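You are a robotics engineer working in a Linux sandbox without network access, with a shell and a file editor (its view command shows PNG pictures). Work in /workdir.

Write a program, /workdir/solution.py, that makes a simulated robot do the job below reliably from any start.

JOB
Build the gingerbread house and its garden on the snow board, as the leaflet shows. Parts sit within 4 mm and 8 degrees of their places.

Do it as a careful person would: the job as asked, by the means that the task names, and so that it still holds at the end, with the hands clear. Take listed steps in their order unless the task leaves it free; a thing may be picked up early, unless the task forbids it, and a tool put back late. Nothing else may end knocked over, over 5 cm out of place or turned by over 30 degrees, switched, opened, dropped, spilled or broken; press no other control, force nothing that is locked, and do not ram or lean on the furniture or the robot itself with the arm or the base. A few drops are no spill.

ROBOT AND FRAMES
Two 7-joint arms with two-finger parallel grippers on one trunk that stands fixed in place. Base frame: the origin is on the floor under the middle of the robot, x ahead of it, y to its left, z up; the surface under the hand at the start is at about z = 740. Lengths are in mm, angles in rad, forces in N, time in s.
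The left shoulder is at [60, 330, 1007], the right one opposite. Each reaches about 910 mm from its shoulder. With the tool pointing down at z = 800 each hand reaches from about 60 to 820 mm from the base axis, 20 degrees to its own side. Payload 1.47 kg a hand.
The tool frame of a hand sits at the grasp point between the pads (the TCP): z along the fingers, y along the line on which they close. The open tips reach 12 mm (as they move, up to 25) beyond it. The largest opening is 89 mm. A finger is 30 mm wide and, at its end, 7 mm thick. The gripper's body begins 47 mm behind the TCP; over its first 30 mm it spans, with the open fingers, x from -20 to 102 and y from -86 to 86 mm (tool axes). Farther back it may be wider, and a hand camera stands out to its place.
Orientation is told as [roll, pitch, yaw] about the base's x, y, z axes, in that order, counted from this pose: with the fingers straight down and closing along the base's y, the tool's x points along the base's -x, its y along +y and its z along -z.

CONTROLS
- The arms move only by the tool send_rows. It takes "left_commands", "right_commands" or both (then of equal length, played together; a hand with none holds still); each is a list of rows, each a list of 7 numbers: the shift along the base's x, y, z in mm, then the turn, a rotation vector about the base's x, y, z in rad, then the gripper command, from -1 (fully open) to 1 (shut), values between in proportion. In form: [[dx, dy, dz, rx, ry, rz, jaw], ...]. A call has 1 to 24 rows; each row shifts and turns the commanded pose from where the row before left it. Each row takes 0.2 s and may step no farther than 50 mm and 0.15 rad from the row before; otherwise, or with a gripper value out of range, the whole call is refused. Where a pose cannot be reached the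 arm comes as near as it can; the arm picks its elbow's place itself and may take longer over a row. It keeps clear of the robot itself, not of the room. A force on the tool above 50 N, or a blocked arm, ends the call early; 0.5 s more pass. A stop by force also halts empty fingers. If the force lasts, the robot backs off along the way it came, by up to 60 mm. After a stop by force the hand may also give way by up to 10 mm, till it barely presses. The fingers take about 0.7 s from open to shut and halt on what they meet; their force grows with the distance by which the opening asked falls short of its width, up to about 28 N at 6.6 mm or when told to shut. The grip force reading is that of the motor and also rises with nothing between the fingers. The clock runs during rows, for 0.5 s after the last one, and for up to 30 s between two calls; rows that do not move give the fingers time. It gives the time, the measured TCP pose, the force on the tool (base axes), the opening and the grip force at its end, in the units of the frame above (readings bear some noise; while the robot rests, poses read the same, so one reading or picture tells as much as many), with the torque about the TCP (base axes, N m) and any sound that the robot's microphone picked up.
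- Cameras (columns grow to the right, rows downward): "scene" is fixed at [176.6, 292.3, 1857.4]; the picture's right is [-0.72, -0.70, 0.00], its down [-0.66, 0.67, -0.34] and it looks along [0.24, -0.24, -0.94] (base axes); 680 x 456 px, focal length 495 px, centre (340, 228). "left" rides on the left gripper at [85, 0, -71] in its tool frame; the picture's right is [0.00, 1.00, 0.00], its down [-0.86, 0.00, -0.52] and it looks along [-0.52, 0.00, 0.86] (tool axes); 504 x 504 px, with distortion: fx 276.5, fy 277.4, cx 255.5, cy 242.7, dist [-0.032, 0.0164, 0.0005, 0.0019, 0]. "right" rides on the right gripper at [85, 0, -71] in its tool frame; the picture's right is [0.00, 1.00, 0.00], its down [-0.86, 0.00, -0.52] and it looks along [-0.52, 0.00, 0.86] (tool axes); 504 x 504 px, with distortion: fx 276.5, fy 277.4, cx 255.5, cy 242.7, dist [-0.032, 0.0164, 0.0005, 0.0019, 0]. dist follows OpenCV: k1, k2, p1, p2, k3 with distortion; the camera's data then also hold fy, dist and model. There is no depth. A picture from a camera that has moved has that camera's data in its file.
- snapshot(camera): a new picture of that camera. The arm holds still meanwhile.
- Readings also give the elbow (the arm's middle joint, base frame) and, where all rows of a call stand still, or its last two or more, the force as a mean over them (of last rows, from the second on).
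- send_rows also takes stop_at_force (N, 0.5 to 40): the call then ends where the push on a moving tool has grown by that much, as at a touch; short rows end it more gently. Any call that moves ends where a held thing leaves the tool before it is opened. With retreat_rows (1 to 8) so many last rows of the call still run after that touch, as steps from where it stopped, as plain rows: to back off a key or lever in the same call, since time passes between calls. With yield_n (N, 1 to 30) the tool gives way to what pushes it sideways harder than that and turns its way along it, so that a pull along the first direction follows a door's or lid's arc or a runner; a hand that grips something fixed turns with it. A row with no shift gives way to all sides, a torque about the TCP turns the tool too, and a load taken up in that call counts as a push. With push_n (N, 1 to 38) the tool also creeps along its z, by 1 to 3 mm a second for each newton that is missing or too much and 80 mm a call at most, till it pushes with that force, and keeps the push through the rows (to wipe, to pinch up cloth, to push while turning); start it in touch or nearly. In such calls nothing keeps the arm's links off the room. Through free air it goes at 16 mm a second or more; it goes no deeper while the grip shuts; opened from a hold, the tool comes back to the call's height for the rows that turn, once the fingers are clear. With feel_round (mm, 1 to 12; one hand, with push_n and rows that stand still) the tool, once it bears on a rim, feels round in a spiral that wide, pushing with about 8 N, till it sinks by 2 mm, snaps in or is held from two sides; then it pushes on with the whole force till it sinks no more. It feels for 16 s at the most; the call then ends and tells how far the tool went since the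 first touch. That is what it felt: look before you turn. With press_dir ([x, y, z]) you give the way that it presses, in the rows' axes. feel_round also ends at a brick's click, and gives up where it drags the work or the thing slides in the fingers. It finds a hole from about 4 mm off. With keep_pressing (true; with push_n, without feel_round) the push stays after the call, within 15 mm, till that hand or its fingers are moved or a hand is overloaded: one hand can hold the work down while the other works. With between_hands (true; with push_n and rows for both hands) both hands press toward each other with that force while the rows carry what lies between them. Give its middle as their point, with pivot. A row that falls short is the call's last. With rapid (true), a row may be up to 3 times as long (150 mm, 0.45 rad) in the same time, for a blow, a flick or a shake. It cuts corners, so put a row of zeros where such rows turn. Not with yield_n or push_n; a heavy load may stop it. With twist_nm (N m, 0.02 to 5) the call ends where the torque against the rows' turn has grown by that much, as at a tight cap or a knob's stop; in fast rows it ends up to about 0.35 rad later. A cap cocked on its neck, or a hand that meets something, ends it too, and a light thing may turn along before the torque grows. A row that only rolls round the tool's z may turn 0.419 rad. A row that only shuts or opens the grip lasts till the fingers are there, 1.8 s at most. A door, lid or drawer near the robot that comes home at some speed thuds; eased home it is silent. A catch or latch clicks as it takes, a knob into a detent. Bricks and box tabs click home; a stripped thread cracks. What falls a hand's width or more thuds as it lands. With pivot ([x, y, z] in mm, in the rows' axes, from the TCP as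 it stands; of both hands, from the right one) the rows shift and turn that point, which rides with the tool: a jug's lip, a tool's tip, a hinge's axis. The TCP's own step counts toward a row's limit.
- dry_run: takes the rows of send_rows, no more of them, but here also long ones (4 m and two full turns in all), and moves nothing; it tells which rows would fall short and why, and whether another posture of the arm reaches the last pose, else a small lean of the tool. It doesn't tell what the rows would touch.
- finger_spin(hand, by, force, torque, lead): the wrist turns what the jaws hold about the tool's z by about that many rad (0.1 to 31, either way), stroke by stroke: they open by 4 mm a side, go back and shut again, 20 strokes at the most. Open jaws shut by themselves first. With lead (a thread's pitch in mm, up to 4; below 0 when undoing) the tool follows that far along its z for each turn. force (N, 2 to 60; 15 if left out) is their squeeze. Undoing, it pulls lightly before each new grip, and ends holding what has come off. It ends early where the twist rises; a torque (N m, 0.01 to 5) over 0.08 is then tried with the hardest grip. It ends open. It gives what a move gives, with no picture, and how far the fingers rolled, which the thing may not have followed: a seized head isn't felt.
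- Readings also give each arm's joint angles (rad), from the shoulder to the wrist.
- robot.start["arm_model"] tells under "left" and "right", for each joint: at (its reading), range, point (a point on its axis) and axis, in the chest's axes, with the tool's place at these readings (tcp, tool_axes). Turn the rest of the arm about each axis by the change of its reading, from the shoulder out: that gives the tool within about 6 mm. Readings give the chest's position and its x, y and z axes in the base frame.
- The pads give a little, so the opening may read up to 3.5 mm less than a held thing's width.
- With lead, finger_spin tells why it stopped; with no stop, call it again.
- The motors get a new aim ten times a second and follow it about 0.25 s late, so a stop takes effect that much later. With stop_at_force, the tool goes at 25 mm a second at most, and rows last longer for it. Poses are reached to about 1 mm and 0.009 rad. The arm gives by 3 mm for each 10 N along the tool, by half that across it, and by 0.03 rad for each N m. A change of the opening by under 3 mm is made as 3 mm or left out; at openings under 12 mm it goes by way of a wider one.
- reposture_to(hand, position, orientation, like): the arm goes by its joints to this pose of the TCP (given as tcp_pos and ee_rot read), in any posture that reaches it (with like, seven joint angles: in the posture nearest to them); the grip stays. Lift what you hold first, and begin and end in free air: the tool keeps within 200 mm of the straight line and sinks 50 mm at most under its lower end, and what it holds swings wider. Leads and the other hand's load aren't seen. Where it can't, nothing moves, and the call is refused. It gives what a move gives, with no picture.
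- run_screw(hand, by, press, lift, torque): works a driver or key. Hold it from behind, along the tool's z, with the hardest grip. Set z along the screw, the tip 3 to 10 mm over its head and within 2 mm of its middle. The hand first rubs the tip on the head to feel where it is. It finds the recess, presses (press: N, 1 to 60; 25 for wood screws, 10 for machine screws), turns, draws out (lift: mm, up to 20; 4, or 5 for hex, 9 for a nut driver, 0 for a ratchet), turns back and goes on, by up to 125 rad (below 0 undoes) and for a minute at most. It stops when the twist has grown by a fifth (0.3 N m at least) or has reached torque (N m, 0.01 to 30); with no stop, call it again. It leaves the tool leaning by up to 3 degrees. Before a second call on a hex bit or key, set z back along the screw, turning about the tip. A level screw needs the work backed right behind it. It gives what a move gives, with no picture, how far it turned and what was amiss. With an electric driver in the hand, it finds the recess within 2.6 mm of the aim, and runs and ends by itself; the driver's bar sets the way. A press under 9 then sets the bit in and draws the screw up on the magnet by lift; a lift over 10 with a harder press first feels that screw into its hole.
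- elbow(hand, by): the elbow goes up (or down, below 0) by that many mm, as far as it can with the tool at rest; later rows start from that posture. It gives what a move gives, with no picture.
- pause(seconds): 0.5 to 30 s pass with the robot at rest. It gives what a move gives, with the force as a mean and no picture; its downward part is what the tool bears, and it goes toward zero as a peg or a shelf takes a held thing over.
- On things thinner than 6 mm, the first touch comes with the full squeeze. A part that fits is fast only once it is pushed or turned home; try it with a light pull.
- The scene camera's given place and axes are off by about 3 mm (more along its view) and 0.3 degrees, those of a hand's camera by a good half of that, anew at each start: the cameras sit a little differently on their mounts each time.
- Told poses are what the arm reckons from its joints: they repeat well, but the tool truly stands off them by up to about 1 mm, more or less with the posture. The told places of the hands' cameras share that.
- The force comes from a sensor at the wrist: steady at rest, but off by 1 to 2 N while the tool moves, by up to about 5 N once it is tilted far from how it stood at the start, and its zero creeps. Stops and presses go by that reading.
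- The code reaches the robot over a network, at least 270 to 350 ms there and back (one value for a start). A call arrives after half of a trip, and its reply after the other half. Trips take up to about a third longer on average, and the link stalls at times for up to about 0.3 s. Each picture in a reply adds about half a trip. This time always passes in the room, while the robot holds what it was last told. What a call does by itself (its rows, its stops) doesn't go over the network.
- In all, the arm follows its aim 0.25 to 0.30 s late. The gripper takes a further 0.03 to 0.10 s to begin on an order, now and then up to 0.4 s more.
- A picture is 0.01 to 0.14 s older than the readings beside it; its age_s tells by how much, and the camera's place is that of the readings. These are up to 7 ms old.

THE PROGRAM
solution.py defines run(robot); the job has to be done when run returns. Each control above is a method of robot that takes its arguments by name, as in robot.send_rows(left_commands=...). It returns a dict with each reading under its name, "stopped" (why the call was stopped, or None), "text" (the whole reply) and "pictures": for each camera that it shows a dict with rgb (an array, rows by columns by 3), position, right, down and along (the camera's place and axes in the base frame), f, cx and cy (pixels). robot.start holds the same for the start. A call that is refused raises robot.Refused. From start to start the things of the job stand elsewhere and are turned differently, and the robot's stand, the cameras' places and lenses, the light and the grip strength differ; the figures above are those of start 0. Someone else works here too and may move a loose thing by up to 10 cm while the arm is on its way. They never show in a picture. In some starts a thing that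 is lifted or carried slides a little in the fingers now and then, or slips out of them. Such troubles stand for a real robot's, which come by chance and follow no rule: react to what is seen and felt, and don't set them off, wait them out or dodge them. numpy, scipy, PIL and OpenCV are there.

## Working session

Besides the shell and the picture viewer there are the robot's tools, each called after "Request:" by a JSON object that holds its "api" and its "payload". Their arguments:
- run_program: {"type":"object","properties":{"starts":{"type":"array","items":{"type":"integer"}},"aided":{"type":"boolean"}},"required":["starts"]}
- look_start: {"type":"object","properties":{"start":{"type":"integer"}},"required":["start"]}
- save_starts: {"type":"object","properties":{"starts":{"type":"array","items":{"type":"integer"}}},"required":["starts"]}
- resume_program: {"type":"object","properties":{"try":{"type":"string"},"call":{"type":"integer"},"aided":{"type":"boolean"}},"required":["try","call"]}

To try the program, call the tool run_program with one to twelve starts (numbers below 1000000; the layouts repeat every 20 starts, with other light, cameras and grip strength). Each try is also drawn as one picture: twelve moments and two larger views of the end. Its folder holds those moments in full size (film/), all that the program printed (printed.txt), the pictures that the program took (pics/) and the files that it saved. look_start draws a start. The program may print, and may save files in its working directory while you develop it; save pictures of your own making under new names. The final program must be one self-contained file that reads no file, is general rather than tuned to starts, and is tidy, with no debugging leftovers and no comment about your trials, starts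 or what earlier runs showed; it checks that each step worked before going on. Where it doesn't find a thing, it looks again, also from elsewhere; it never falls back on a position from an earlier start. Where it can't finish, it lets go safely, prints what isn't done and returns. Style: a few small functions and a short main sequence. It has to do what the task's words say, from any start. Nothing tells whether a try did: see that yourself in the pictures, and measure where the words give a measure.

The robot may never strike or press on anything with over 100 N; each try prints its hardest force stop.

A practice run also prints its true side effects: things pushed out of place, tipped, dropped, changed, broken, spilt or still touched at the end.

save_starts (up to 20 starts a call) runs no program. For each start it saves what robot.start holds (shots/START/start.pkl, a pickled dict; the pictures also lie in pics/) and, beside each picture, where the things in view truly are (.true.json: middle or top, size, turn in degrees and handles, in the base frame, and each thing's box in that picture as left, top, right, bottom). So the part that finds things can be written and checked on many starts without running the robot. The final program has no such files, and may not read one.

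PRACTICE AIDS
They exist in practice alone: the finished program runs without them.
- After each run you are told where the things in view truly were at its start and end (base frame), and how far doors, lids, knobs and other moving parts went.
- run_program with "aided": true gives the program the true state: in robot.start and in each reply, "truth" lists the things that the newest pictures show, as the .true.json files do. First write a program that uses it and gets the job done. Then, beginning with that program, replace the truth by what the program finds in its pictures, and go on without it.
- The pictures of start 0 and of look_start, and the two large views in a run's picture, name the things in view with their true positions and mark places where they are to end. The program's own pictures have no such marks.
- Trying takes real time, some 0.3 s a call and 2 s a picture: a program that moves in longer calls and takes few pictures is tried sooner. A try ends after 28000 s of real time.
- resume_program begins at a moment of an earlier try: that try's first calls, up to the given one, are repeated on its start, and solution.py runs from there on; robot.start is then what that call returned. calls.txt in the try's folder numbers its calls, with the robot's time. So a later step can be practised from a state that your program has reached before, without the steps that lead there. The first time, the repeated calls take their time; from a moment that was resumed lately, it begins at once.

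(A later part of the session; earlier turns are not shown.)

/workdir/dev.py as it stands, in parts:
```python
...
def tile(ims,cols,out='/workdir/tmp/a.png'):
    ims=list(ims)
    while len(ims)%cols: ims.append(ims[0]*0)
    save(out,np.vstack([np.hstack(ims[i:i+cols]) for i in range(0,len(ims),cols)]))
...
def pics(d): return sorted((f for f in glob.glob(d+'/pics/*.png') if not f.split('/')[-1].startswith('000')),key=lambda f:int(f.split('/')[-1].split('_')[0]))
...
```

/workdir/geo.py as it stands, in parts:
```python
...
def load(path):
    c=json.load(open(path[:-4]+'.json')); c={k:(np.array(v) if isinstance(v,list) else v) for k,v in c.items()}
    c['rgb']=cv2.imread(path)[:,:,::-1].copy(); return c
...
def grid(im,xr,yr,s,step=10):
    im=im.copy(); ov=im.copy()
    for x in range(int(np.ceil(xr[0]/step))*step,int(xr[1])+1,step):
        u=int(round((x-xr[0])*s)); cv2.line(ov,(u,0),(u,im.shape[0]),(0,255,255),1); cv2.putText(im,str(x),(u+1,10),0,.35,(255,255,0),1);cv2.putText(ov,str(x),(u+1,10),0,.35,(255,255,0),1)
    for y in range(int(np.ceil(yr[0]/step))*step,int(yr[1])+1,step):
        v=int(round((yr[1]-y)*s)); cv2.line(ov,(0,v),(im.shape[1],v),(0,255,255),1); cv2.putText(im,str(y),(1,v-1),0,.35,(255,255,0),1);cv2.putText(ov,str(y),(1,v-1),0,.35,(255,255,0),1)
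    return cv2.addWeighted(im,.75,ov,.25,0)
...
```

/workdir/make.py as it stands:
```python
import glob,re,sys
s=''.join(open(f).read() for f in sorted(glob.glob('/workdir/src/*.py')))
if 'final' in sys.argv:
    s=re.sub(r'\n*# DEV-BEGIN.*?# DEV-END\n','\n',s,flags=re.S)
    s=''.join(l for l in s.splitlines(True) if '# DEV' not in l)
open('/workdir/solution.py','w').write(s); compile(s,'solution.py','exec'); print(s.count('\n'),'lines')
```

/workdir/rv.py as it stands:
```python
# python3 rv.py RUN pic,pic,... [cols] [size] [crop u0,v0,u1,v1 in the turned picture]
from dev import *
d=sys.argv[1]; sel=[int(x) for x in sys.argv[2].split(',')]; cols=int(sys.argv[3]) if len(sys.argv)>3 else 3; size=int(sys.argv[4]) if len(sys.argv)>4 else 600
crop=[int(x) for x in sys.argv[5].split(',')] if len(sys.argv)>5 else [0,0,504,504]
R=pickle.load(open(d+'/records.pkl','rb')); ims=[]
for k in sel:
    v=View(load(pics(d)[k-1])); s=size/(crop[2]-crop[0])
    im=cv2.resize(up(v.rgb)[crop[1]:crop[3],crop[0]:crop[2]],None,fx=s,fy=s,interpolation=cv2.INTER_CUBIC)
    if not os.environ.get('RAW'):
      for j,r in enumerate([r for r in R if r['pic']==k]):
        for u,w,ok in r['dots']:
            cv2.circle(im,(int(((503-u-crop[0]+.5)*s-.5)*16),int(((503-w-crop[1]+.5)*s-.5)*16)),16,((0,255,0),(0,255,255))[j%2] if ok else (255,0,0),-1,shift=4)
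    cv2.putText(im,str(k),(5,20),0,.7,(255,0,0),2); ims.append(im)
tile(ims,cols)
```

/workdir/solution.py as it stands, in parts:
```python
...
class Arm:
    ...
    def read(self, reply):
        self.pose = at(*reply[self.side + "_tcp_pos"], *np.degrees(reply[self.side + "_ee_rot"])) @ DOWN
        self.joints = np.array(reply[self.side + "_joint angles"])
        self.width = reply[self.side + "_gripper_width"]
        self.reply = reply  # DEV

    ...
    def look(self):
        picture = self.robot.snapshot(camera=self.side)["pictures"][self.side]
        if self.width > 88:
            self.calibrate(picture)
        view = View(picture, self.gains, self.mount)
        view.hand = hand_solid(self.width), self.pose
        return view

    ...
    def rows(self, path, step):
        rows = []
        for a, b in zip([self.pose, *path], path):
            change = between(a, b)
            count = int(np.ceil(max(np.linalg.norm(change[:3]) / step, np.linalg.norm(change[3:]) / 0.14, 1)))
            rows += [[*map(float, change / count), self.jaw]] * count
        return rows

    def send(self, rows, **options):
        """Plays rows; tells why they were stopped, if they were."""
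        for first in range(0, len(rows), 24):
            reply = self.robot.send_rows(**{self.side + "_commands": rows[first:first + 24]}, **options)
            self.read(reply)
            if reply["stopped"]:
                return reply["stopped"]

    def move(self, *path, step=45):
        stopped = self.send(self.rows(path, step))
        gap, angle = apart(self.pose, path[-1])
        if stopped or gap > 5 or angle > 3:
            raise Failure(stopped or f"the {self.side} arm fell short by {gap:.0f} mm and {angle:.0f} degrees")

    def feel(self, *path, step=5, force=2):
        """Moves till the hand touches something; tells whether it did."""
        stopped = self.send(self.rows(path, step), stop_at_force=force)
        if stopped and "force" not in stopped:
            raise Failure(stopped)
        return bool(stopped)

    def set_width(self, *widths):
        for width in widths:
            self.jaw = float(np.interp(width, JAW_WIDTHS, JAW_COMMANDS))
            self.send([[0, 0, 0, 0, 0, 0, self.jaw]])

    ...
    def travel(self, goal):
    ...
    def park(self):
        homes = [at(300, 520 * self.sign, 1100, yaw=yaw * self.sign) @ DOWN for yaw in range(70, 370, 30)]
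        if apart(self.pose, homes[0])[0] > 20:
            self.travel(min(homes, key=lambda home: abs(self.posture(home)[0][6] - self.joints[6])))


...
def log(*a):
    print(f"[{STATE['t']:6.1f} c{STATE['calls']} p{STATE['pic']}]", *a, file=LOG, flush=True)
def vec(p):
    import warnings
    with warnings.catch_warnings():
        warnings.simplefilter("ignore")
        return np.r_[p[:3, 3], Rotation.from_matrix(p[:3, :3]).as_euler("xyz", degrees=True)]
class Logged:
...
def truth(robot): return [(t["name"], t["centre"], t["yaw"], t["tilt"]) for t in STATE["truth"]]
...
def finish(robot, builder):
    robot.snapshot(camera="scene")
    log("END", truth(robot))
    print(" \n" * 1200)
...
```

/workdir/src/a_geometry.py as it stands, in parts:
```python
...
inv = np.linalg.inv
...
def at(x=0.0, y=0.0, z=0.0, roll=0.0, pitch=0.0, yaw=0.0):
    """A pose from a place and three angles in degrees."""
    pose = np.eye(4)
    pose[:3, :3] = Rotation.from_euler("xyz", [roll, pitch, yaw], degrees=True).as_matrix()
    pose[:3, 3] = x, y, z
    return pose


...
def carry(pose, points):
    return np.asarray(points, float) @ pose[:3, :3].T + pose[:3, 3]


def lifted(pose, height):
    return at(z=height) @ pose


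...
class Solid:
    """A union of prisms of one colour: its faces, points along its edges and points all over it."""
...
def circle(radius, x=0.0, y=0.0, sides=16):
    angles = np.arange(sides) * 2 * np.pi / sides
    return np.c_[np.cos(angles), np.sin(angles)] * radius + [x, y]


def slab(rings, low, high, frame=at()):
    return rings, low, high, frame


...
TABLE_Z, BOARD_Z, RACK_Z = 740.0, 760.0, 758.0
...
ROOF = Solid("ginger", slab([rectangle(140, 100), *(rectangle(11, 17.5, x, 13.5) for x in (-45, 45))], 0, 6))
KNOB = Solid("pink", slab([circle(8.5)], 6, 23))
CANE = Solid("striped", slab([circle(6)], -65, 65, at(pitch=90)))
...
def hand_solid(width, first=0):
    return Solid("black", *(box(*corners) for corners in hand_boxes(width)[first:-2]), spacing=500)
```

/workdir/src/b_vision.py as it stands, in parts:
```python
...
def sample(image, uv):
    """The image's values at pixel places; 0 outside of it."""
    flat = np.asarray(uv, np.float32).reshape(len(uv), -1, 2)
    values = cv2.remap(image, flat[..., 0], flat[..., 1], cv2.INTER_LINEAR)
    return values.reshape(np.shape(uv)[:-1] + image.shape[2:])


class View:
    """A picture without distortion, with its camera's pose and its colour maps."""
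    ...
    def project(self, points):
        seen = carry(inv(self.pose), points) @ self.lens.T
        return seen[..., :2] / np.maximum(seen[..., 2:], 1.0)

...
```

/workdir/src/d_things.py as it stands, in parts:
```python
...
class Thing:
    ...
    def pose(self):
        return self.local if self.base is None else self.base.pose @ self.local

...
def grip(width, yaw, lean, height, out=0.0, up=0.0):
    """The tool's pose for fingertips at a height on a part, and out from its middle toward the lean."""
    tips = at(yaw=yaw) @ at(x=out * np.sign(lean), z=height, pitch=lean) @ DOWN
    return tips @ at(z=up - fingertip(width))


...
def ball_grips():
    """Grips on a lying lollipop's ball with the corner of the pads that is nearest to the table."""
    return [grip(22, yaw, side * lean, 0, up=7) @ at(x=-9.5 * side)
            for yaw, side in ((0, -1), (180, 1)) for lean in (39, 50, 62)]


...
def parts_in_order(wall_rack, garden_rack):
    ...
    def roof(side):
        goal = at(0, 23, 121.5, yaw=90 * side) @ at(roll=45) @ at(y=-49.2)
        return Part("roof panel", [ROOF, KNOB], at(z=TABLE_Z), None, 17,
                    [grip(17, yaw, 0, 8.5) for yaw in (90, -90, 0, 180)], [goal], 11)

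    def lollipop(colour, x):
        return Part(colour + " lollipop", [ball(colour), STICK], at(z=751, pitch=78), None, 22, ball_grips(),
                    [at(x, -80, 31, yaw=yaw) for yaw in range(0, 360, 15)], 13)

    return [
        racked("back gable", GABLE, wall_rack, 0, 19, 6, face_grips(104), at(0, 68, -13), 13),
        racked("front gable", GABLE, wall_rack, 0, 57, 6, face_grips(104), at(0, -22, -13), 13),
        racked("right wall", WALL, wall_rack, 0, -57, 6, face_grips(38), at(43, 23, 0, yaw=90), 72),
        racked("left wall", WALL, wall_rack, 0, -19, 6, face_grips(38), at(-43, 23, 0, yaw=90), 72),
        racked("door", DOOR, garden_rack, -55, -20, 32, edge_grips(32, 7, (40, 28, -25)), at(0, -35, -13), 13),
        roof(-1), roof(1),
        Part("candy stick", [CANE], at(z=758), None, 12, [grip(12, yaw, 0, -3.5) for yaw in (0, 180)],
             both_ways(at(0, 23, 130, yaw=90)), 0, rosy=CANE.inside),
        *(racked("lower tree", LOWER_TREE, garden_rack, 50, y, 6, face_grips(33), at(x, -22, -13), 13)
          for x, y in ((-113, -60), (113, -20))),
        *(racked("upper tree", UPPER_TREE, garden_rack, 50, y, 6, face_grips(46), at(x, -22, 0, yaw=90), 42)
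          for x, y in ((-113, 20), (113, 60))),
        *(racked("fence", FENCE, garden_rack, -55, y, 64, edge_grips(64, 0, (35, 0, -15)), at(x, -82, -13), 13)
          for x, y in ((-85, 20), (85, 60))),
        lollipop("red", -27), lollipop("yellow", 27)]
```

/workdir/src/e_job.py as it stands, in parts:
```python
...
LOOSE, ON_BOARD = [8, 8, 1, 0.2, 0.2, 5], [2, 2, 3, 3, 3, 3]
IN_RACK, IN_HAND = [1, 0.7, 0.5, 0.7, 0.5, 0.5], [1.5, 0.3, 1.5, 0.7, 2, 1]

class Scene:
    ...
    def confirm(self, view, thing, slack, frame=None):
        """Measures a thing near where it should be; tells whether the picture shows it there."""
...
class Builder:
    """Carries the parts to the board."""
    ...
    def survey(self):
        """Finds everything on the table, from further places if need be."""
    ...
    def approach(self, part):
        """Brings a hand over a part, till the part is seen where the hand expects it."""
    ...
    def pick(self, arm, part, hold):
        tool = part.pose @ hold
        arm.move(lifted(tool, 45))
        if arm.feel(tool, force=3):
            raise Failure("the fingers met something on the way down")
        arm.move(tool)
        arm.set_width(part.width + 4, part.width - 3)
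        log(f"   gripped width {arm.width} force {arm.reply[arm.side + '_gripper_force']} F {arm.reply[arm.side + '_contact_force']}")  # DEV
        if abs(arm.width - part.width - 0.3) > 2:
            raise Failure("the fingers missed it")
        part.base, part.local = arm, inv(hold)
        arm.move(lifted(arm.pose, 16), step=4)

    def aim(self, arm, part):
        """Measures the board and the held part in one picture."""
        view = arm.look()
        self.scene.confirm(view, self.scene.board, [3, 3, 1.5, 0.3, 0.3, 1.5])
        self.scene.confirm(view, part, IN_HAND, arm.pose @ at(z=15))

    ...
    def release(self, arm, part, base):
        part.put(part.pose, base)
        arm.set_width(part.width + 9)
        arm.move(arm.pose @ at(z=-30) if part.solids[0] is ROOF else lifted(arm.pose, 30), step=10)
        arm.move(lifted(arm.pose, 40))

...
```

View /workdir/tmp/a.png

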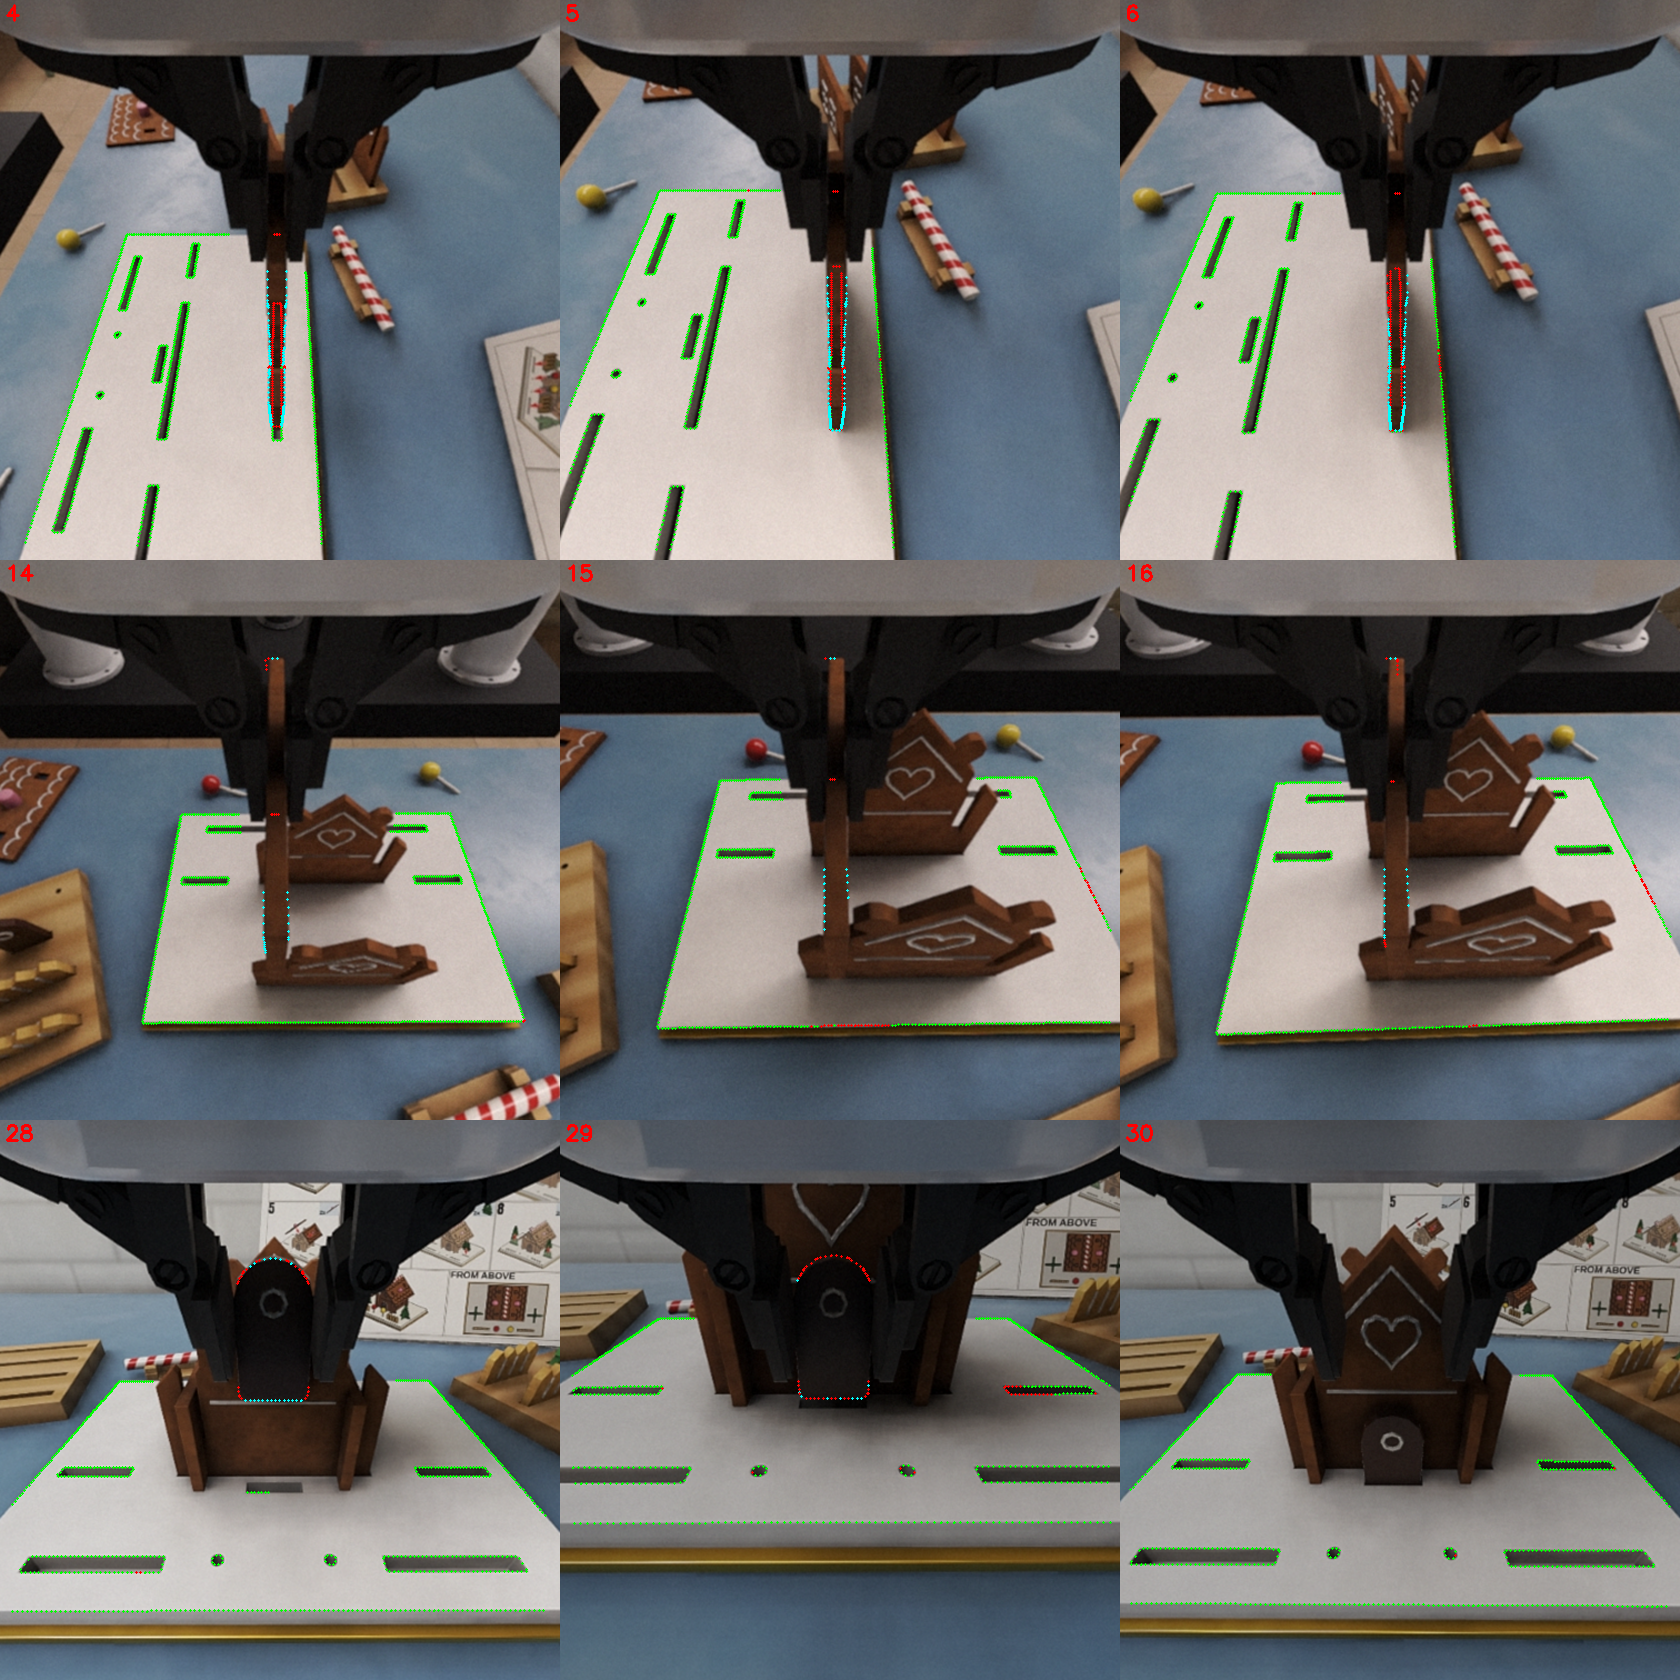

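```bash
cd /workdir && grep END runs/013_start105/log.txt | sed 's/\.0//g'; python3 rv.py runs/013_start105 31,33,34,40,41,43,44,51,52 3 560
```

```text
[ 925.7 c596 p110] END [('snow board', [483, 39, 750], -90, 0), ('gable wall', [554, 39, 815], -90, 0), ('gable wall', [464, 38, 815], -90, 0), ('chocolate door panel', [450, 39, 778], 90, 0), ('lower tree piece', [467, 156, 794], 90, 0), ('lower tree piece', [463, -75, 775], -90, 0), ('biscuit fence', [403, 123, 770], 90, 0), ('biscuit fence', [404, -46, 770], 90, 0), ('side wall', [509, -4, 790], 0, 0), ('roof panel', [504, 201, 755], -179, 180), ('upper tree piece', [467, 156, 814], -1, 0), ('side wall', [508, 82, 790], 0, 0), ('roof panel', [509, -5, 856], 0, 45), ('upper tree piece', [462, -75, 795], 0, 0), ('red lollipop', [403, 63, 776], 124, 7), ('yellow lollipop', [407, 13, 776], 152, 6)]
```

View /workdir/tmp/a.png

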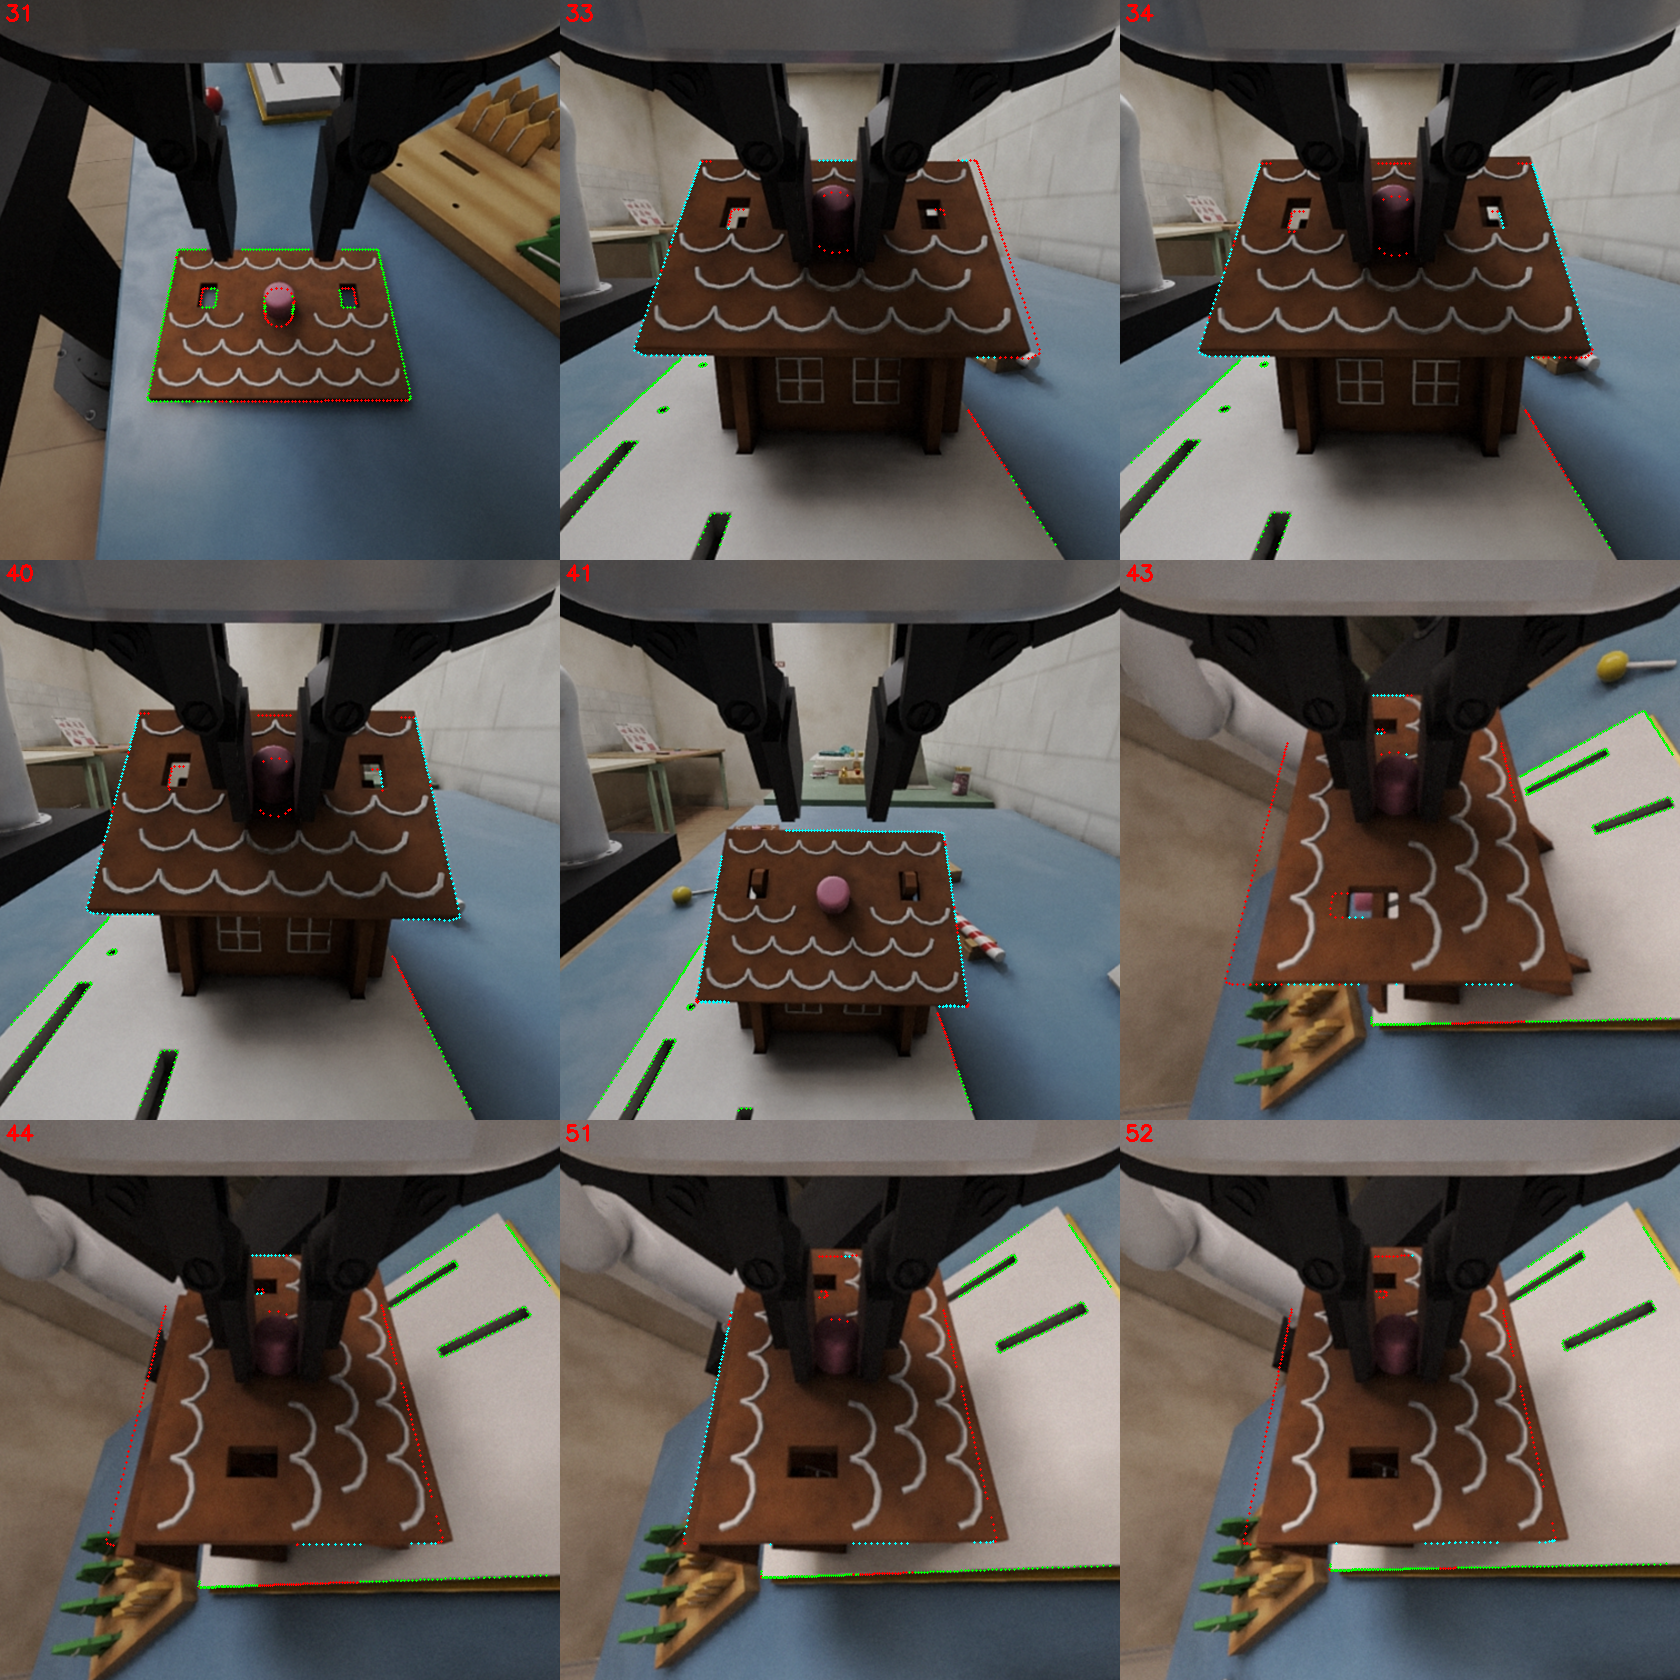

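```bash
cd /workdir && cat > t8.py <<'E'
from dev import *
import geo
def rview(d,k):
    R=[r for r in pickle.load(open(d+'/records.pkl','rb')) if r['pic']==k]
    v=View(load(pics(d)[k-1])); v.pose=R[0]['view']; v.hand=hand_solid(17),R[0]['tool']; return v,R
def rectify(v,P,xr,yr,s):
    X,Y=np.meshgrid(np.arange(xr[0],xr[1],1/s),np.arange(yr[1],yr[0],-1/s)); uv=v.project(carry(P,np.stack([X,Y,0*X],-1)))
    return geo.grid(((sample(v.rgb,uv)/255)**.6*255).astype(np.uint8),xr,yr,s,10)
if __name__=='__main__':
  d='runs/013_start105'; ims=[]
  for k in (31,41,42):
    v,R=rview(d,k); P=R[-1]['pose']
    for z in (6,22): ims.append(rectify(v,P@at(z=z),(-75,75),(-55,55),6))
  tile(ims,2)
E
python3 t8.py; cp tmp/a.png tmp/b.png; python3 rv.py runs/013_start105 95,96,97,98,99,100,101,102,109 3 560
```

```text
(no output)
```

View /workdir/tmp/b.png

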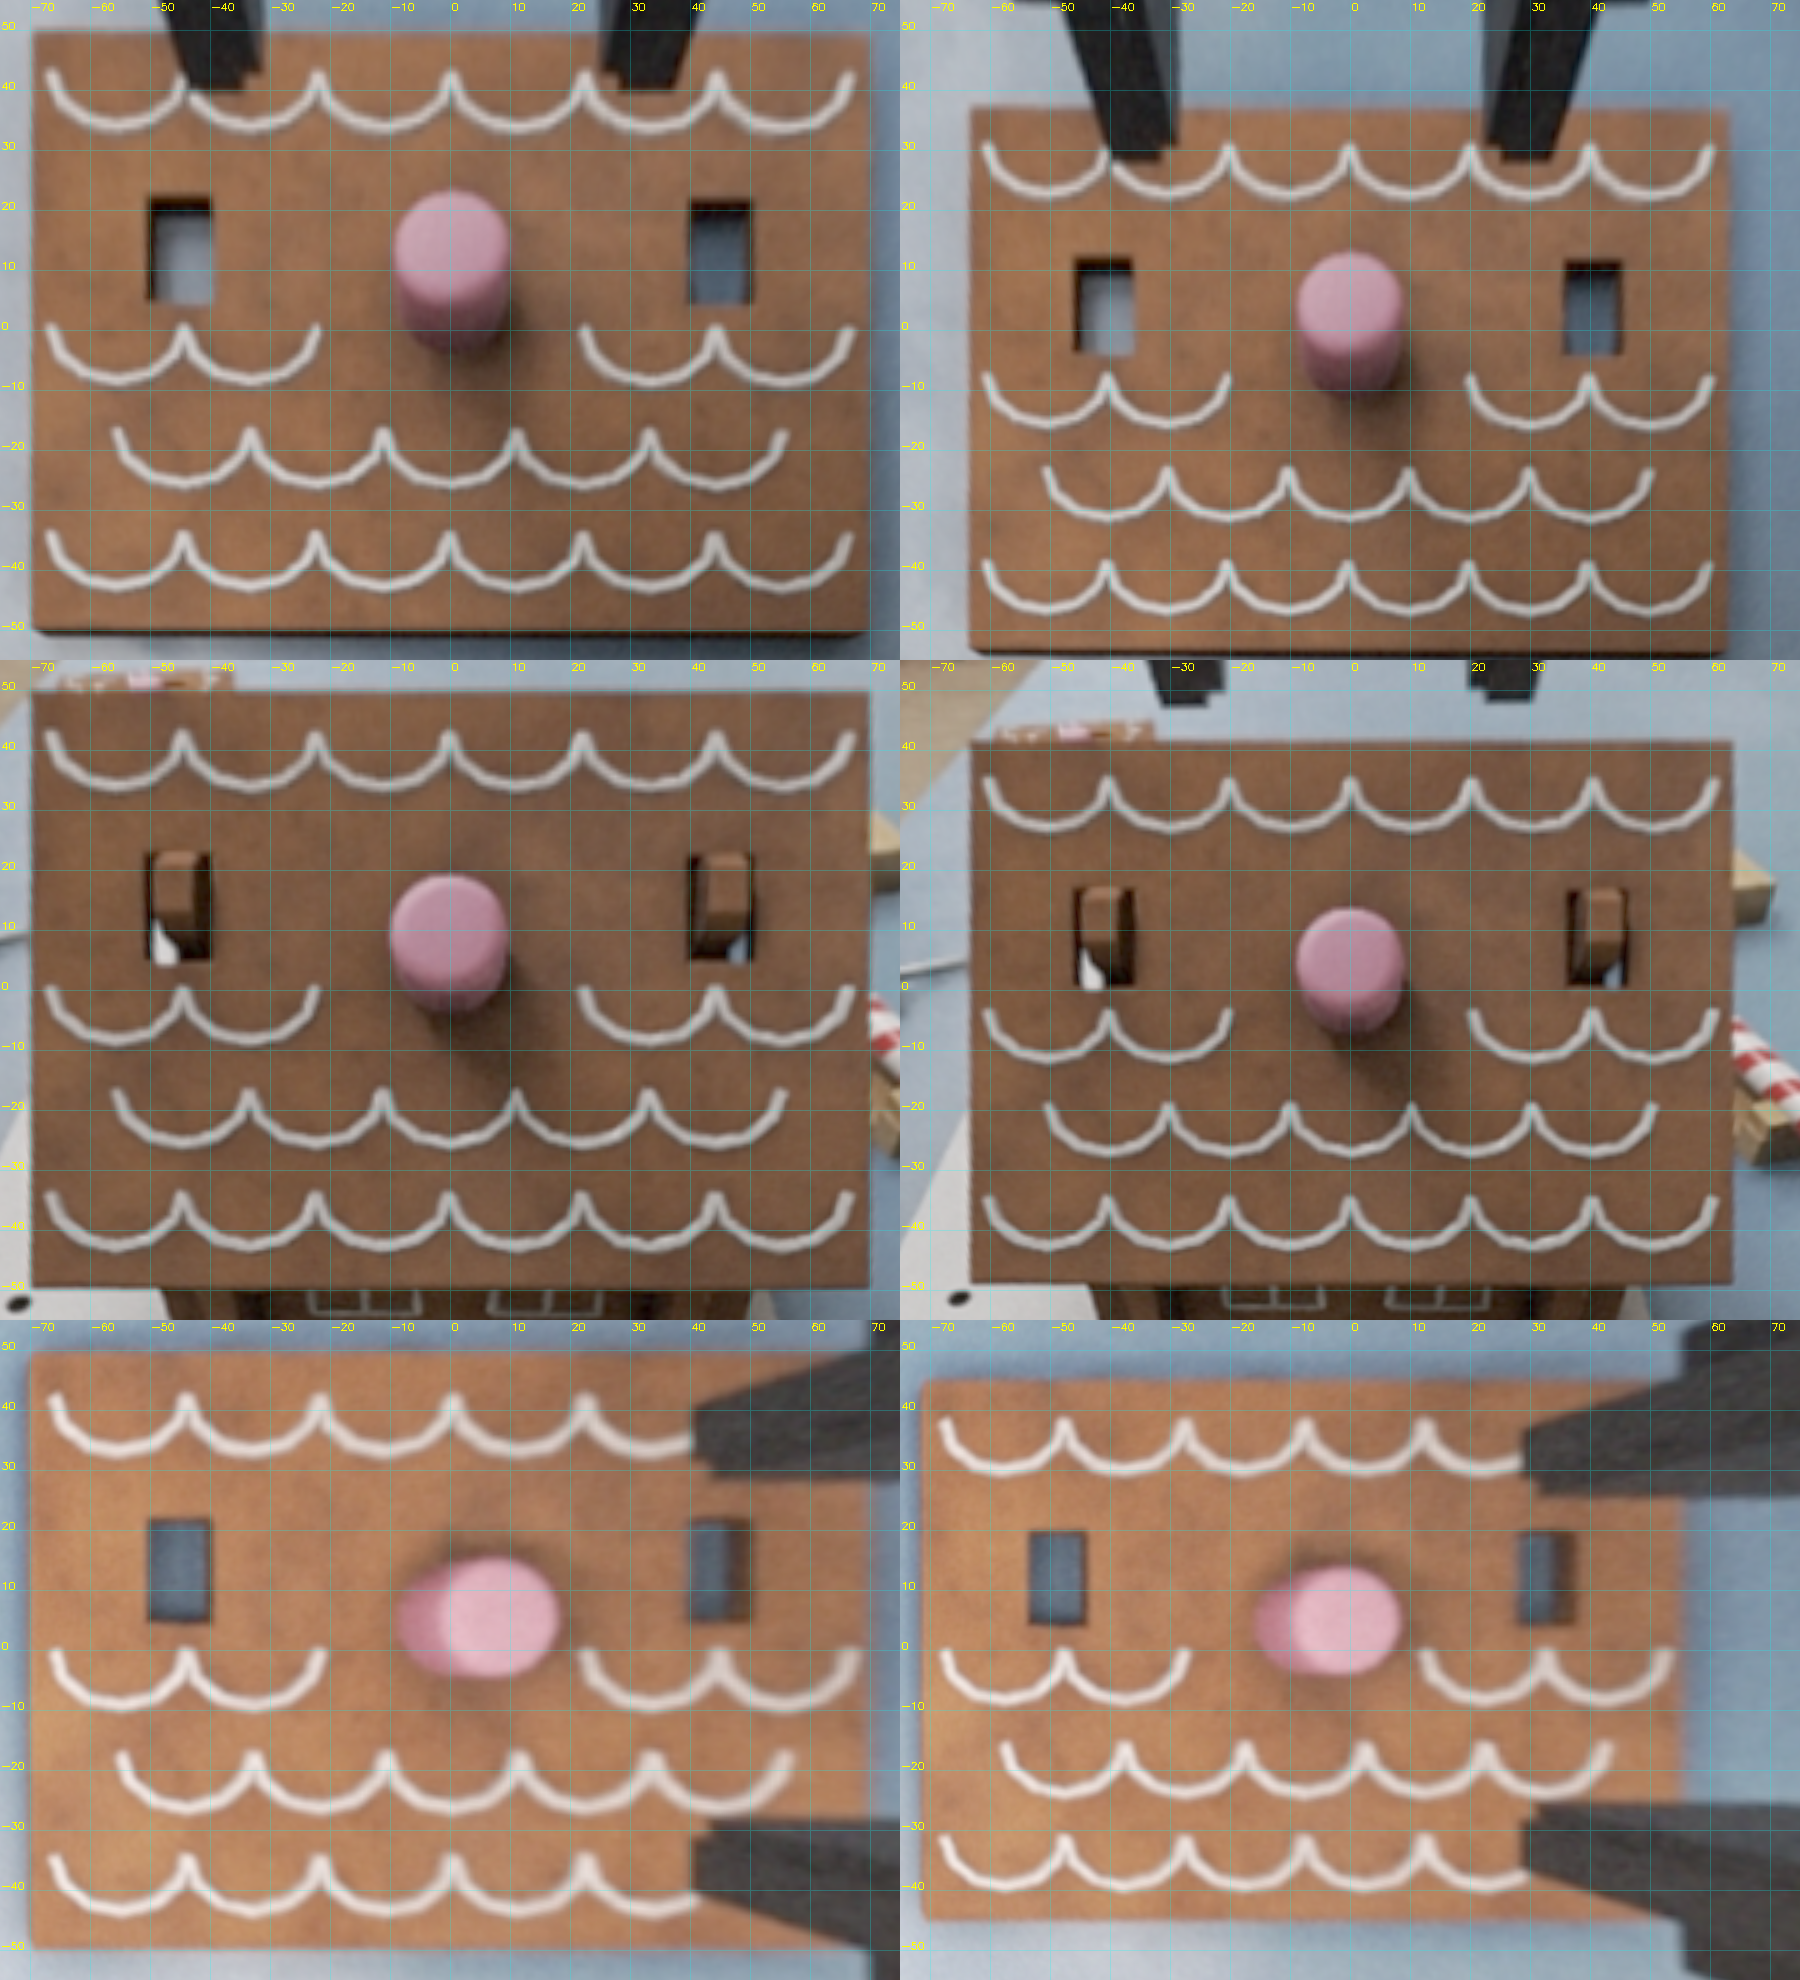

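View /workdir/tmp/a.png

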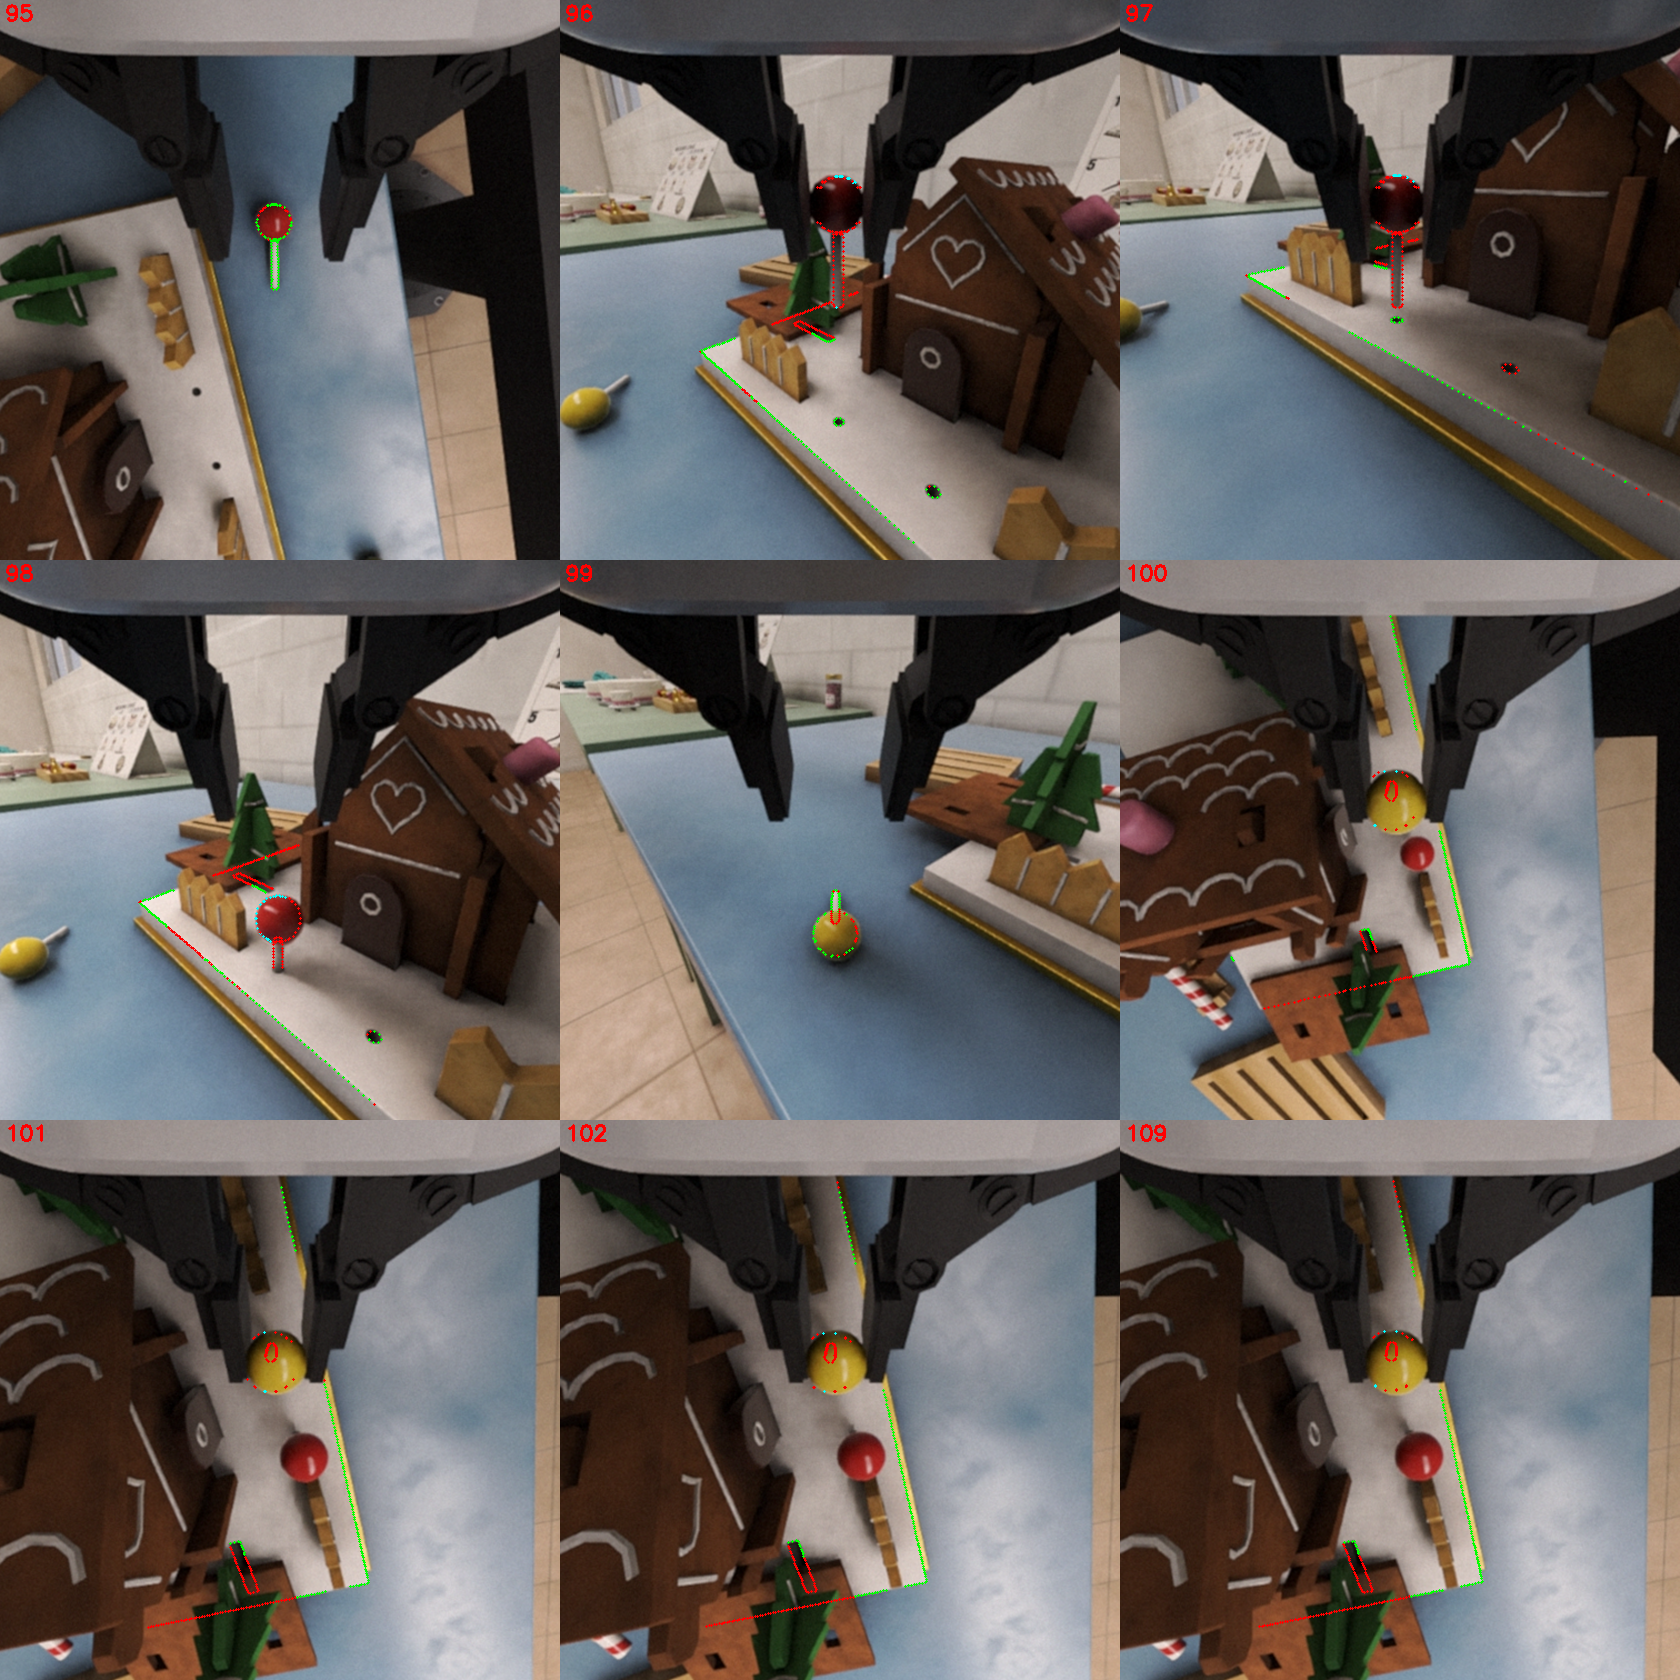

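```bash
cd /workdir && python3 - <<'E'
p='src/a_geometry.py'; s=open(p).read()
s=s.replace('KNOB = Solid("pink", slab([circle(8.5)], 6, 23))','KNOB = Solid("pink", slab([circle(9, 0, 4.5)], 6, 22))')
open(p,'w').write(s)
p='src/d_things.py'; s=open(p).read()
s=s.replace("goal = at(0, 23, 121.5, yaw=90 * side)","goal = at(0, 23, 122.5, yaw=90 * side)")
s=s.replace('''at(z=TABLE_Z), None, 17,
                    [grip(17, yaw, 0, 8.5) for yaw in (90, -90, 0, 180)], [goal], 11)''','''at(z=TABLE_Z), None, 18,
                    [at(y=4.5) @ grip(18, yaw, 0, 8.5) for yaw in (90, -90, 0, 180)], [goal], 11)''')
s=s.replace(", -13), 13)",", -12), 12)").replace("at(x, -80, 31, yaw=yaw) for yaw in range(0, 360, 15)], 13)","at(x, -80, 32, yaw=yaw) for yaw in range(0, 360, 15)], 12)")
s=s.replace("yaw=90), 72)","yaw=90), 73)").replace("at(x, -22, 0, yaw=90), 42)","at(x, -22, 1, yaw=90), 42)").replace("at(0, 23, 130, yaw=90)","at(0, 23, 131, yaw=90)")
s=s.replace('''    return [grip(22, yaw, side * lean, 0, up=7) @ at(x=-9.5 * side)
            for yaw, side in ((0, -1), (180, 1)) for lean in (39, 50, 62)]''','''    return [grip(22, 0, -lean, 0, up=7) @ at(x=9.5) for lean in (39, 50, 62, 30)]''')
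open(p,'w').write(s)
p='src/e_job.py'; s=open(p).read()
s=s.replace("IN_HAND = [1, 0.7, 0.5, 0.7, 0.5, 0.5], [1.5, 0.3, 1.5, 0.7, 2, 1]","IN_HAND = [1, 0.7, 0.5, 0.7, 0.5, 0.5], [0.4, 0.3, 0.4, 0.5, 0.3, 0.7]")
open(p,'w').write(s)
E
python3 make.py && cat >> solution.py <<'E'

def run(robot):
    robot = Logged(robot)
    b = Builder(robot); b.survey(); sc = b.scene
    bx = sc.board.pose[0, 3]
    idx = {483: [0, 1, 2, 3, 5, 6, 7], 467: [14, 12, 8, 10, 4, 13], 449: [0, 1, 2, 3, 6, 5, 7]}[min((483, 467, 449), key=lambda x: abs(x - bx))]
    mode = "yield" if abs(bx - 449) < 8 else "round"
    for i in idx:
        part = sc.parts[i]; log("==", part.name)
        try:
            arm, hold, goal = b.approach(part)
            b.pick(arm, part, hold)
            if i in (5, 6, 7, 14): arm.set_width(0); log("hard grip", arm.width, arm.reply[arm.side + "_gripper_force"])
            def tool(height, aside=0.0):
                return sc.board.pose @ goal @ at(y=aside, z=height) @ inv(part.local)
            def where(s): log("  ", s, vec(inv(sc.board.pose @ goal) @ part.pose), arm.reply[arm.side + "_contact_force"], arm.reply["stopped"])
            arm.travel(lifted(tool(part.depth + 6), 60)); b.aim(arm, part)
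            arm.move(lifted(tool(part.depth + 6), 25)); arm.feel(tool(part.depth + 6)); b.aim(arm, part)
            off = 0 if i == 7 or (mode == "yield" and i < 2) else 2.5 if i in (5, 6) else 1.8
            for aside in (off, 0, 0.7, -0.7):
                arm.move(tool(part.depth + 2.5, aside))
                if mode == "yield":
                    arm.send(arm.rows([tool(-6, aside)], 3), stop_at_force=5, yield_n=1); where("yield")
                else:
                    arm.feel(tool(-6, aside), step=3); where("touch")
                    if (inv(sc.board.pose @ goal) @ part.pose)[2, 3] > 4 and i != 7:
                        arm.send([[0, 0, 0, 0, 0, 0, arm.jaw]] * 2, feel_round=3, push_n=5, press_dir=(-(sc.board.pose @ goal)[:3, 2]).tolist()); where("round")
                        b.aim(arm, part)
                        arm.feel(arm.pose @ part.local @ at(z=-(inv(sc.board.pose @ goal) @ part.pose)[2, 3] - 5) @ inv(part.local), step=3, force=3); where("on")
                b.aim(arm, part)
                log("   truth", [t for t in truth(robot) if t[0].split()[-1][:4] in part.name or part.name.split()[-1][:4] in t[0] or "snow" in t[0]])
                if (inv(sc.board.pose @ goal) @ part.pose)[2, 3] < 4: break
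                arm.move(tool(part.depth + 6, aside), step=8)
            b.release(arm, part, sc.board)
            view = arm.look(); part.local = goal
            sc.confirm(view, sc.board, [3, 3, 1.5, 0.3, 0.3, 1.5]); sc.confirm(view, part, ON_BOARD)
        except (Failure, robot.Refused) as e:
            log("FAIL", e)
            if isinstance(part.base, Arm): b.release(part.base, part, None)
    for a in b.arms: a.park()
    finish(robot, b)
E
sed -i 's/        part.base, part.local = arm, inv(hold)/        part.base, part.local, part.found = arm, inv(hold), True/' src/e_job.py solution.py
```

```text
877 lines
```

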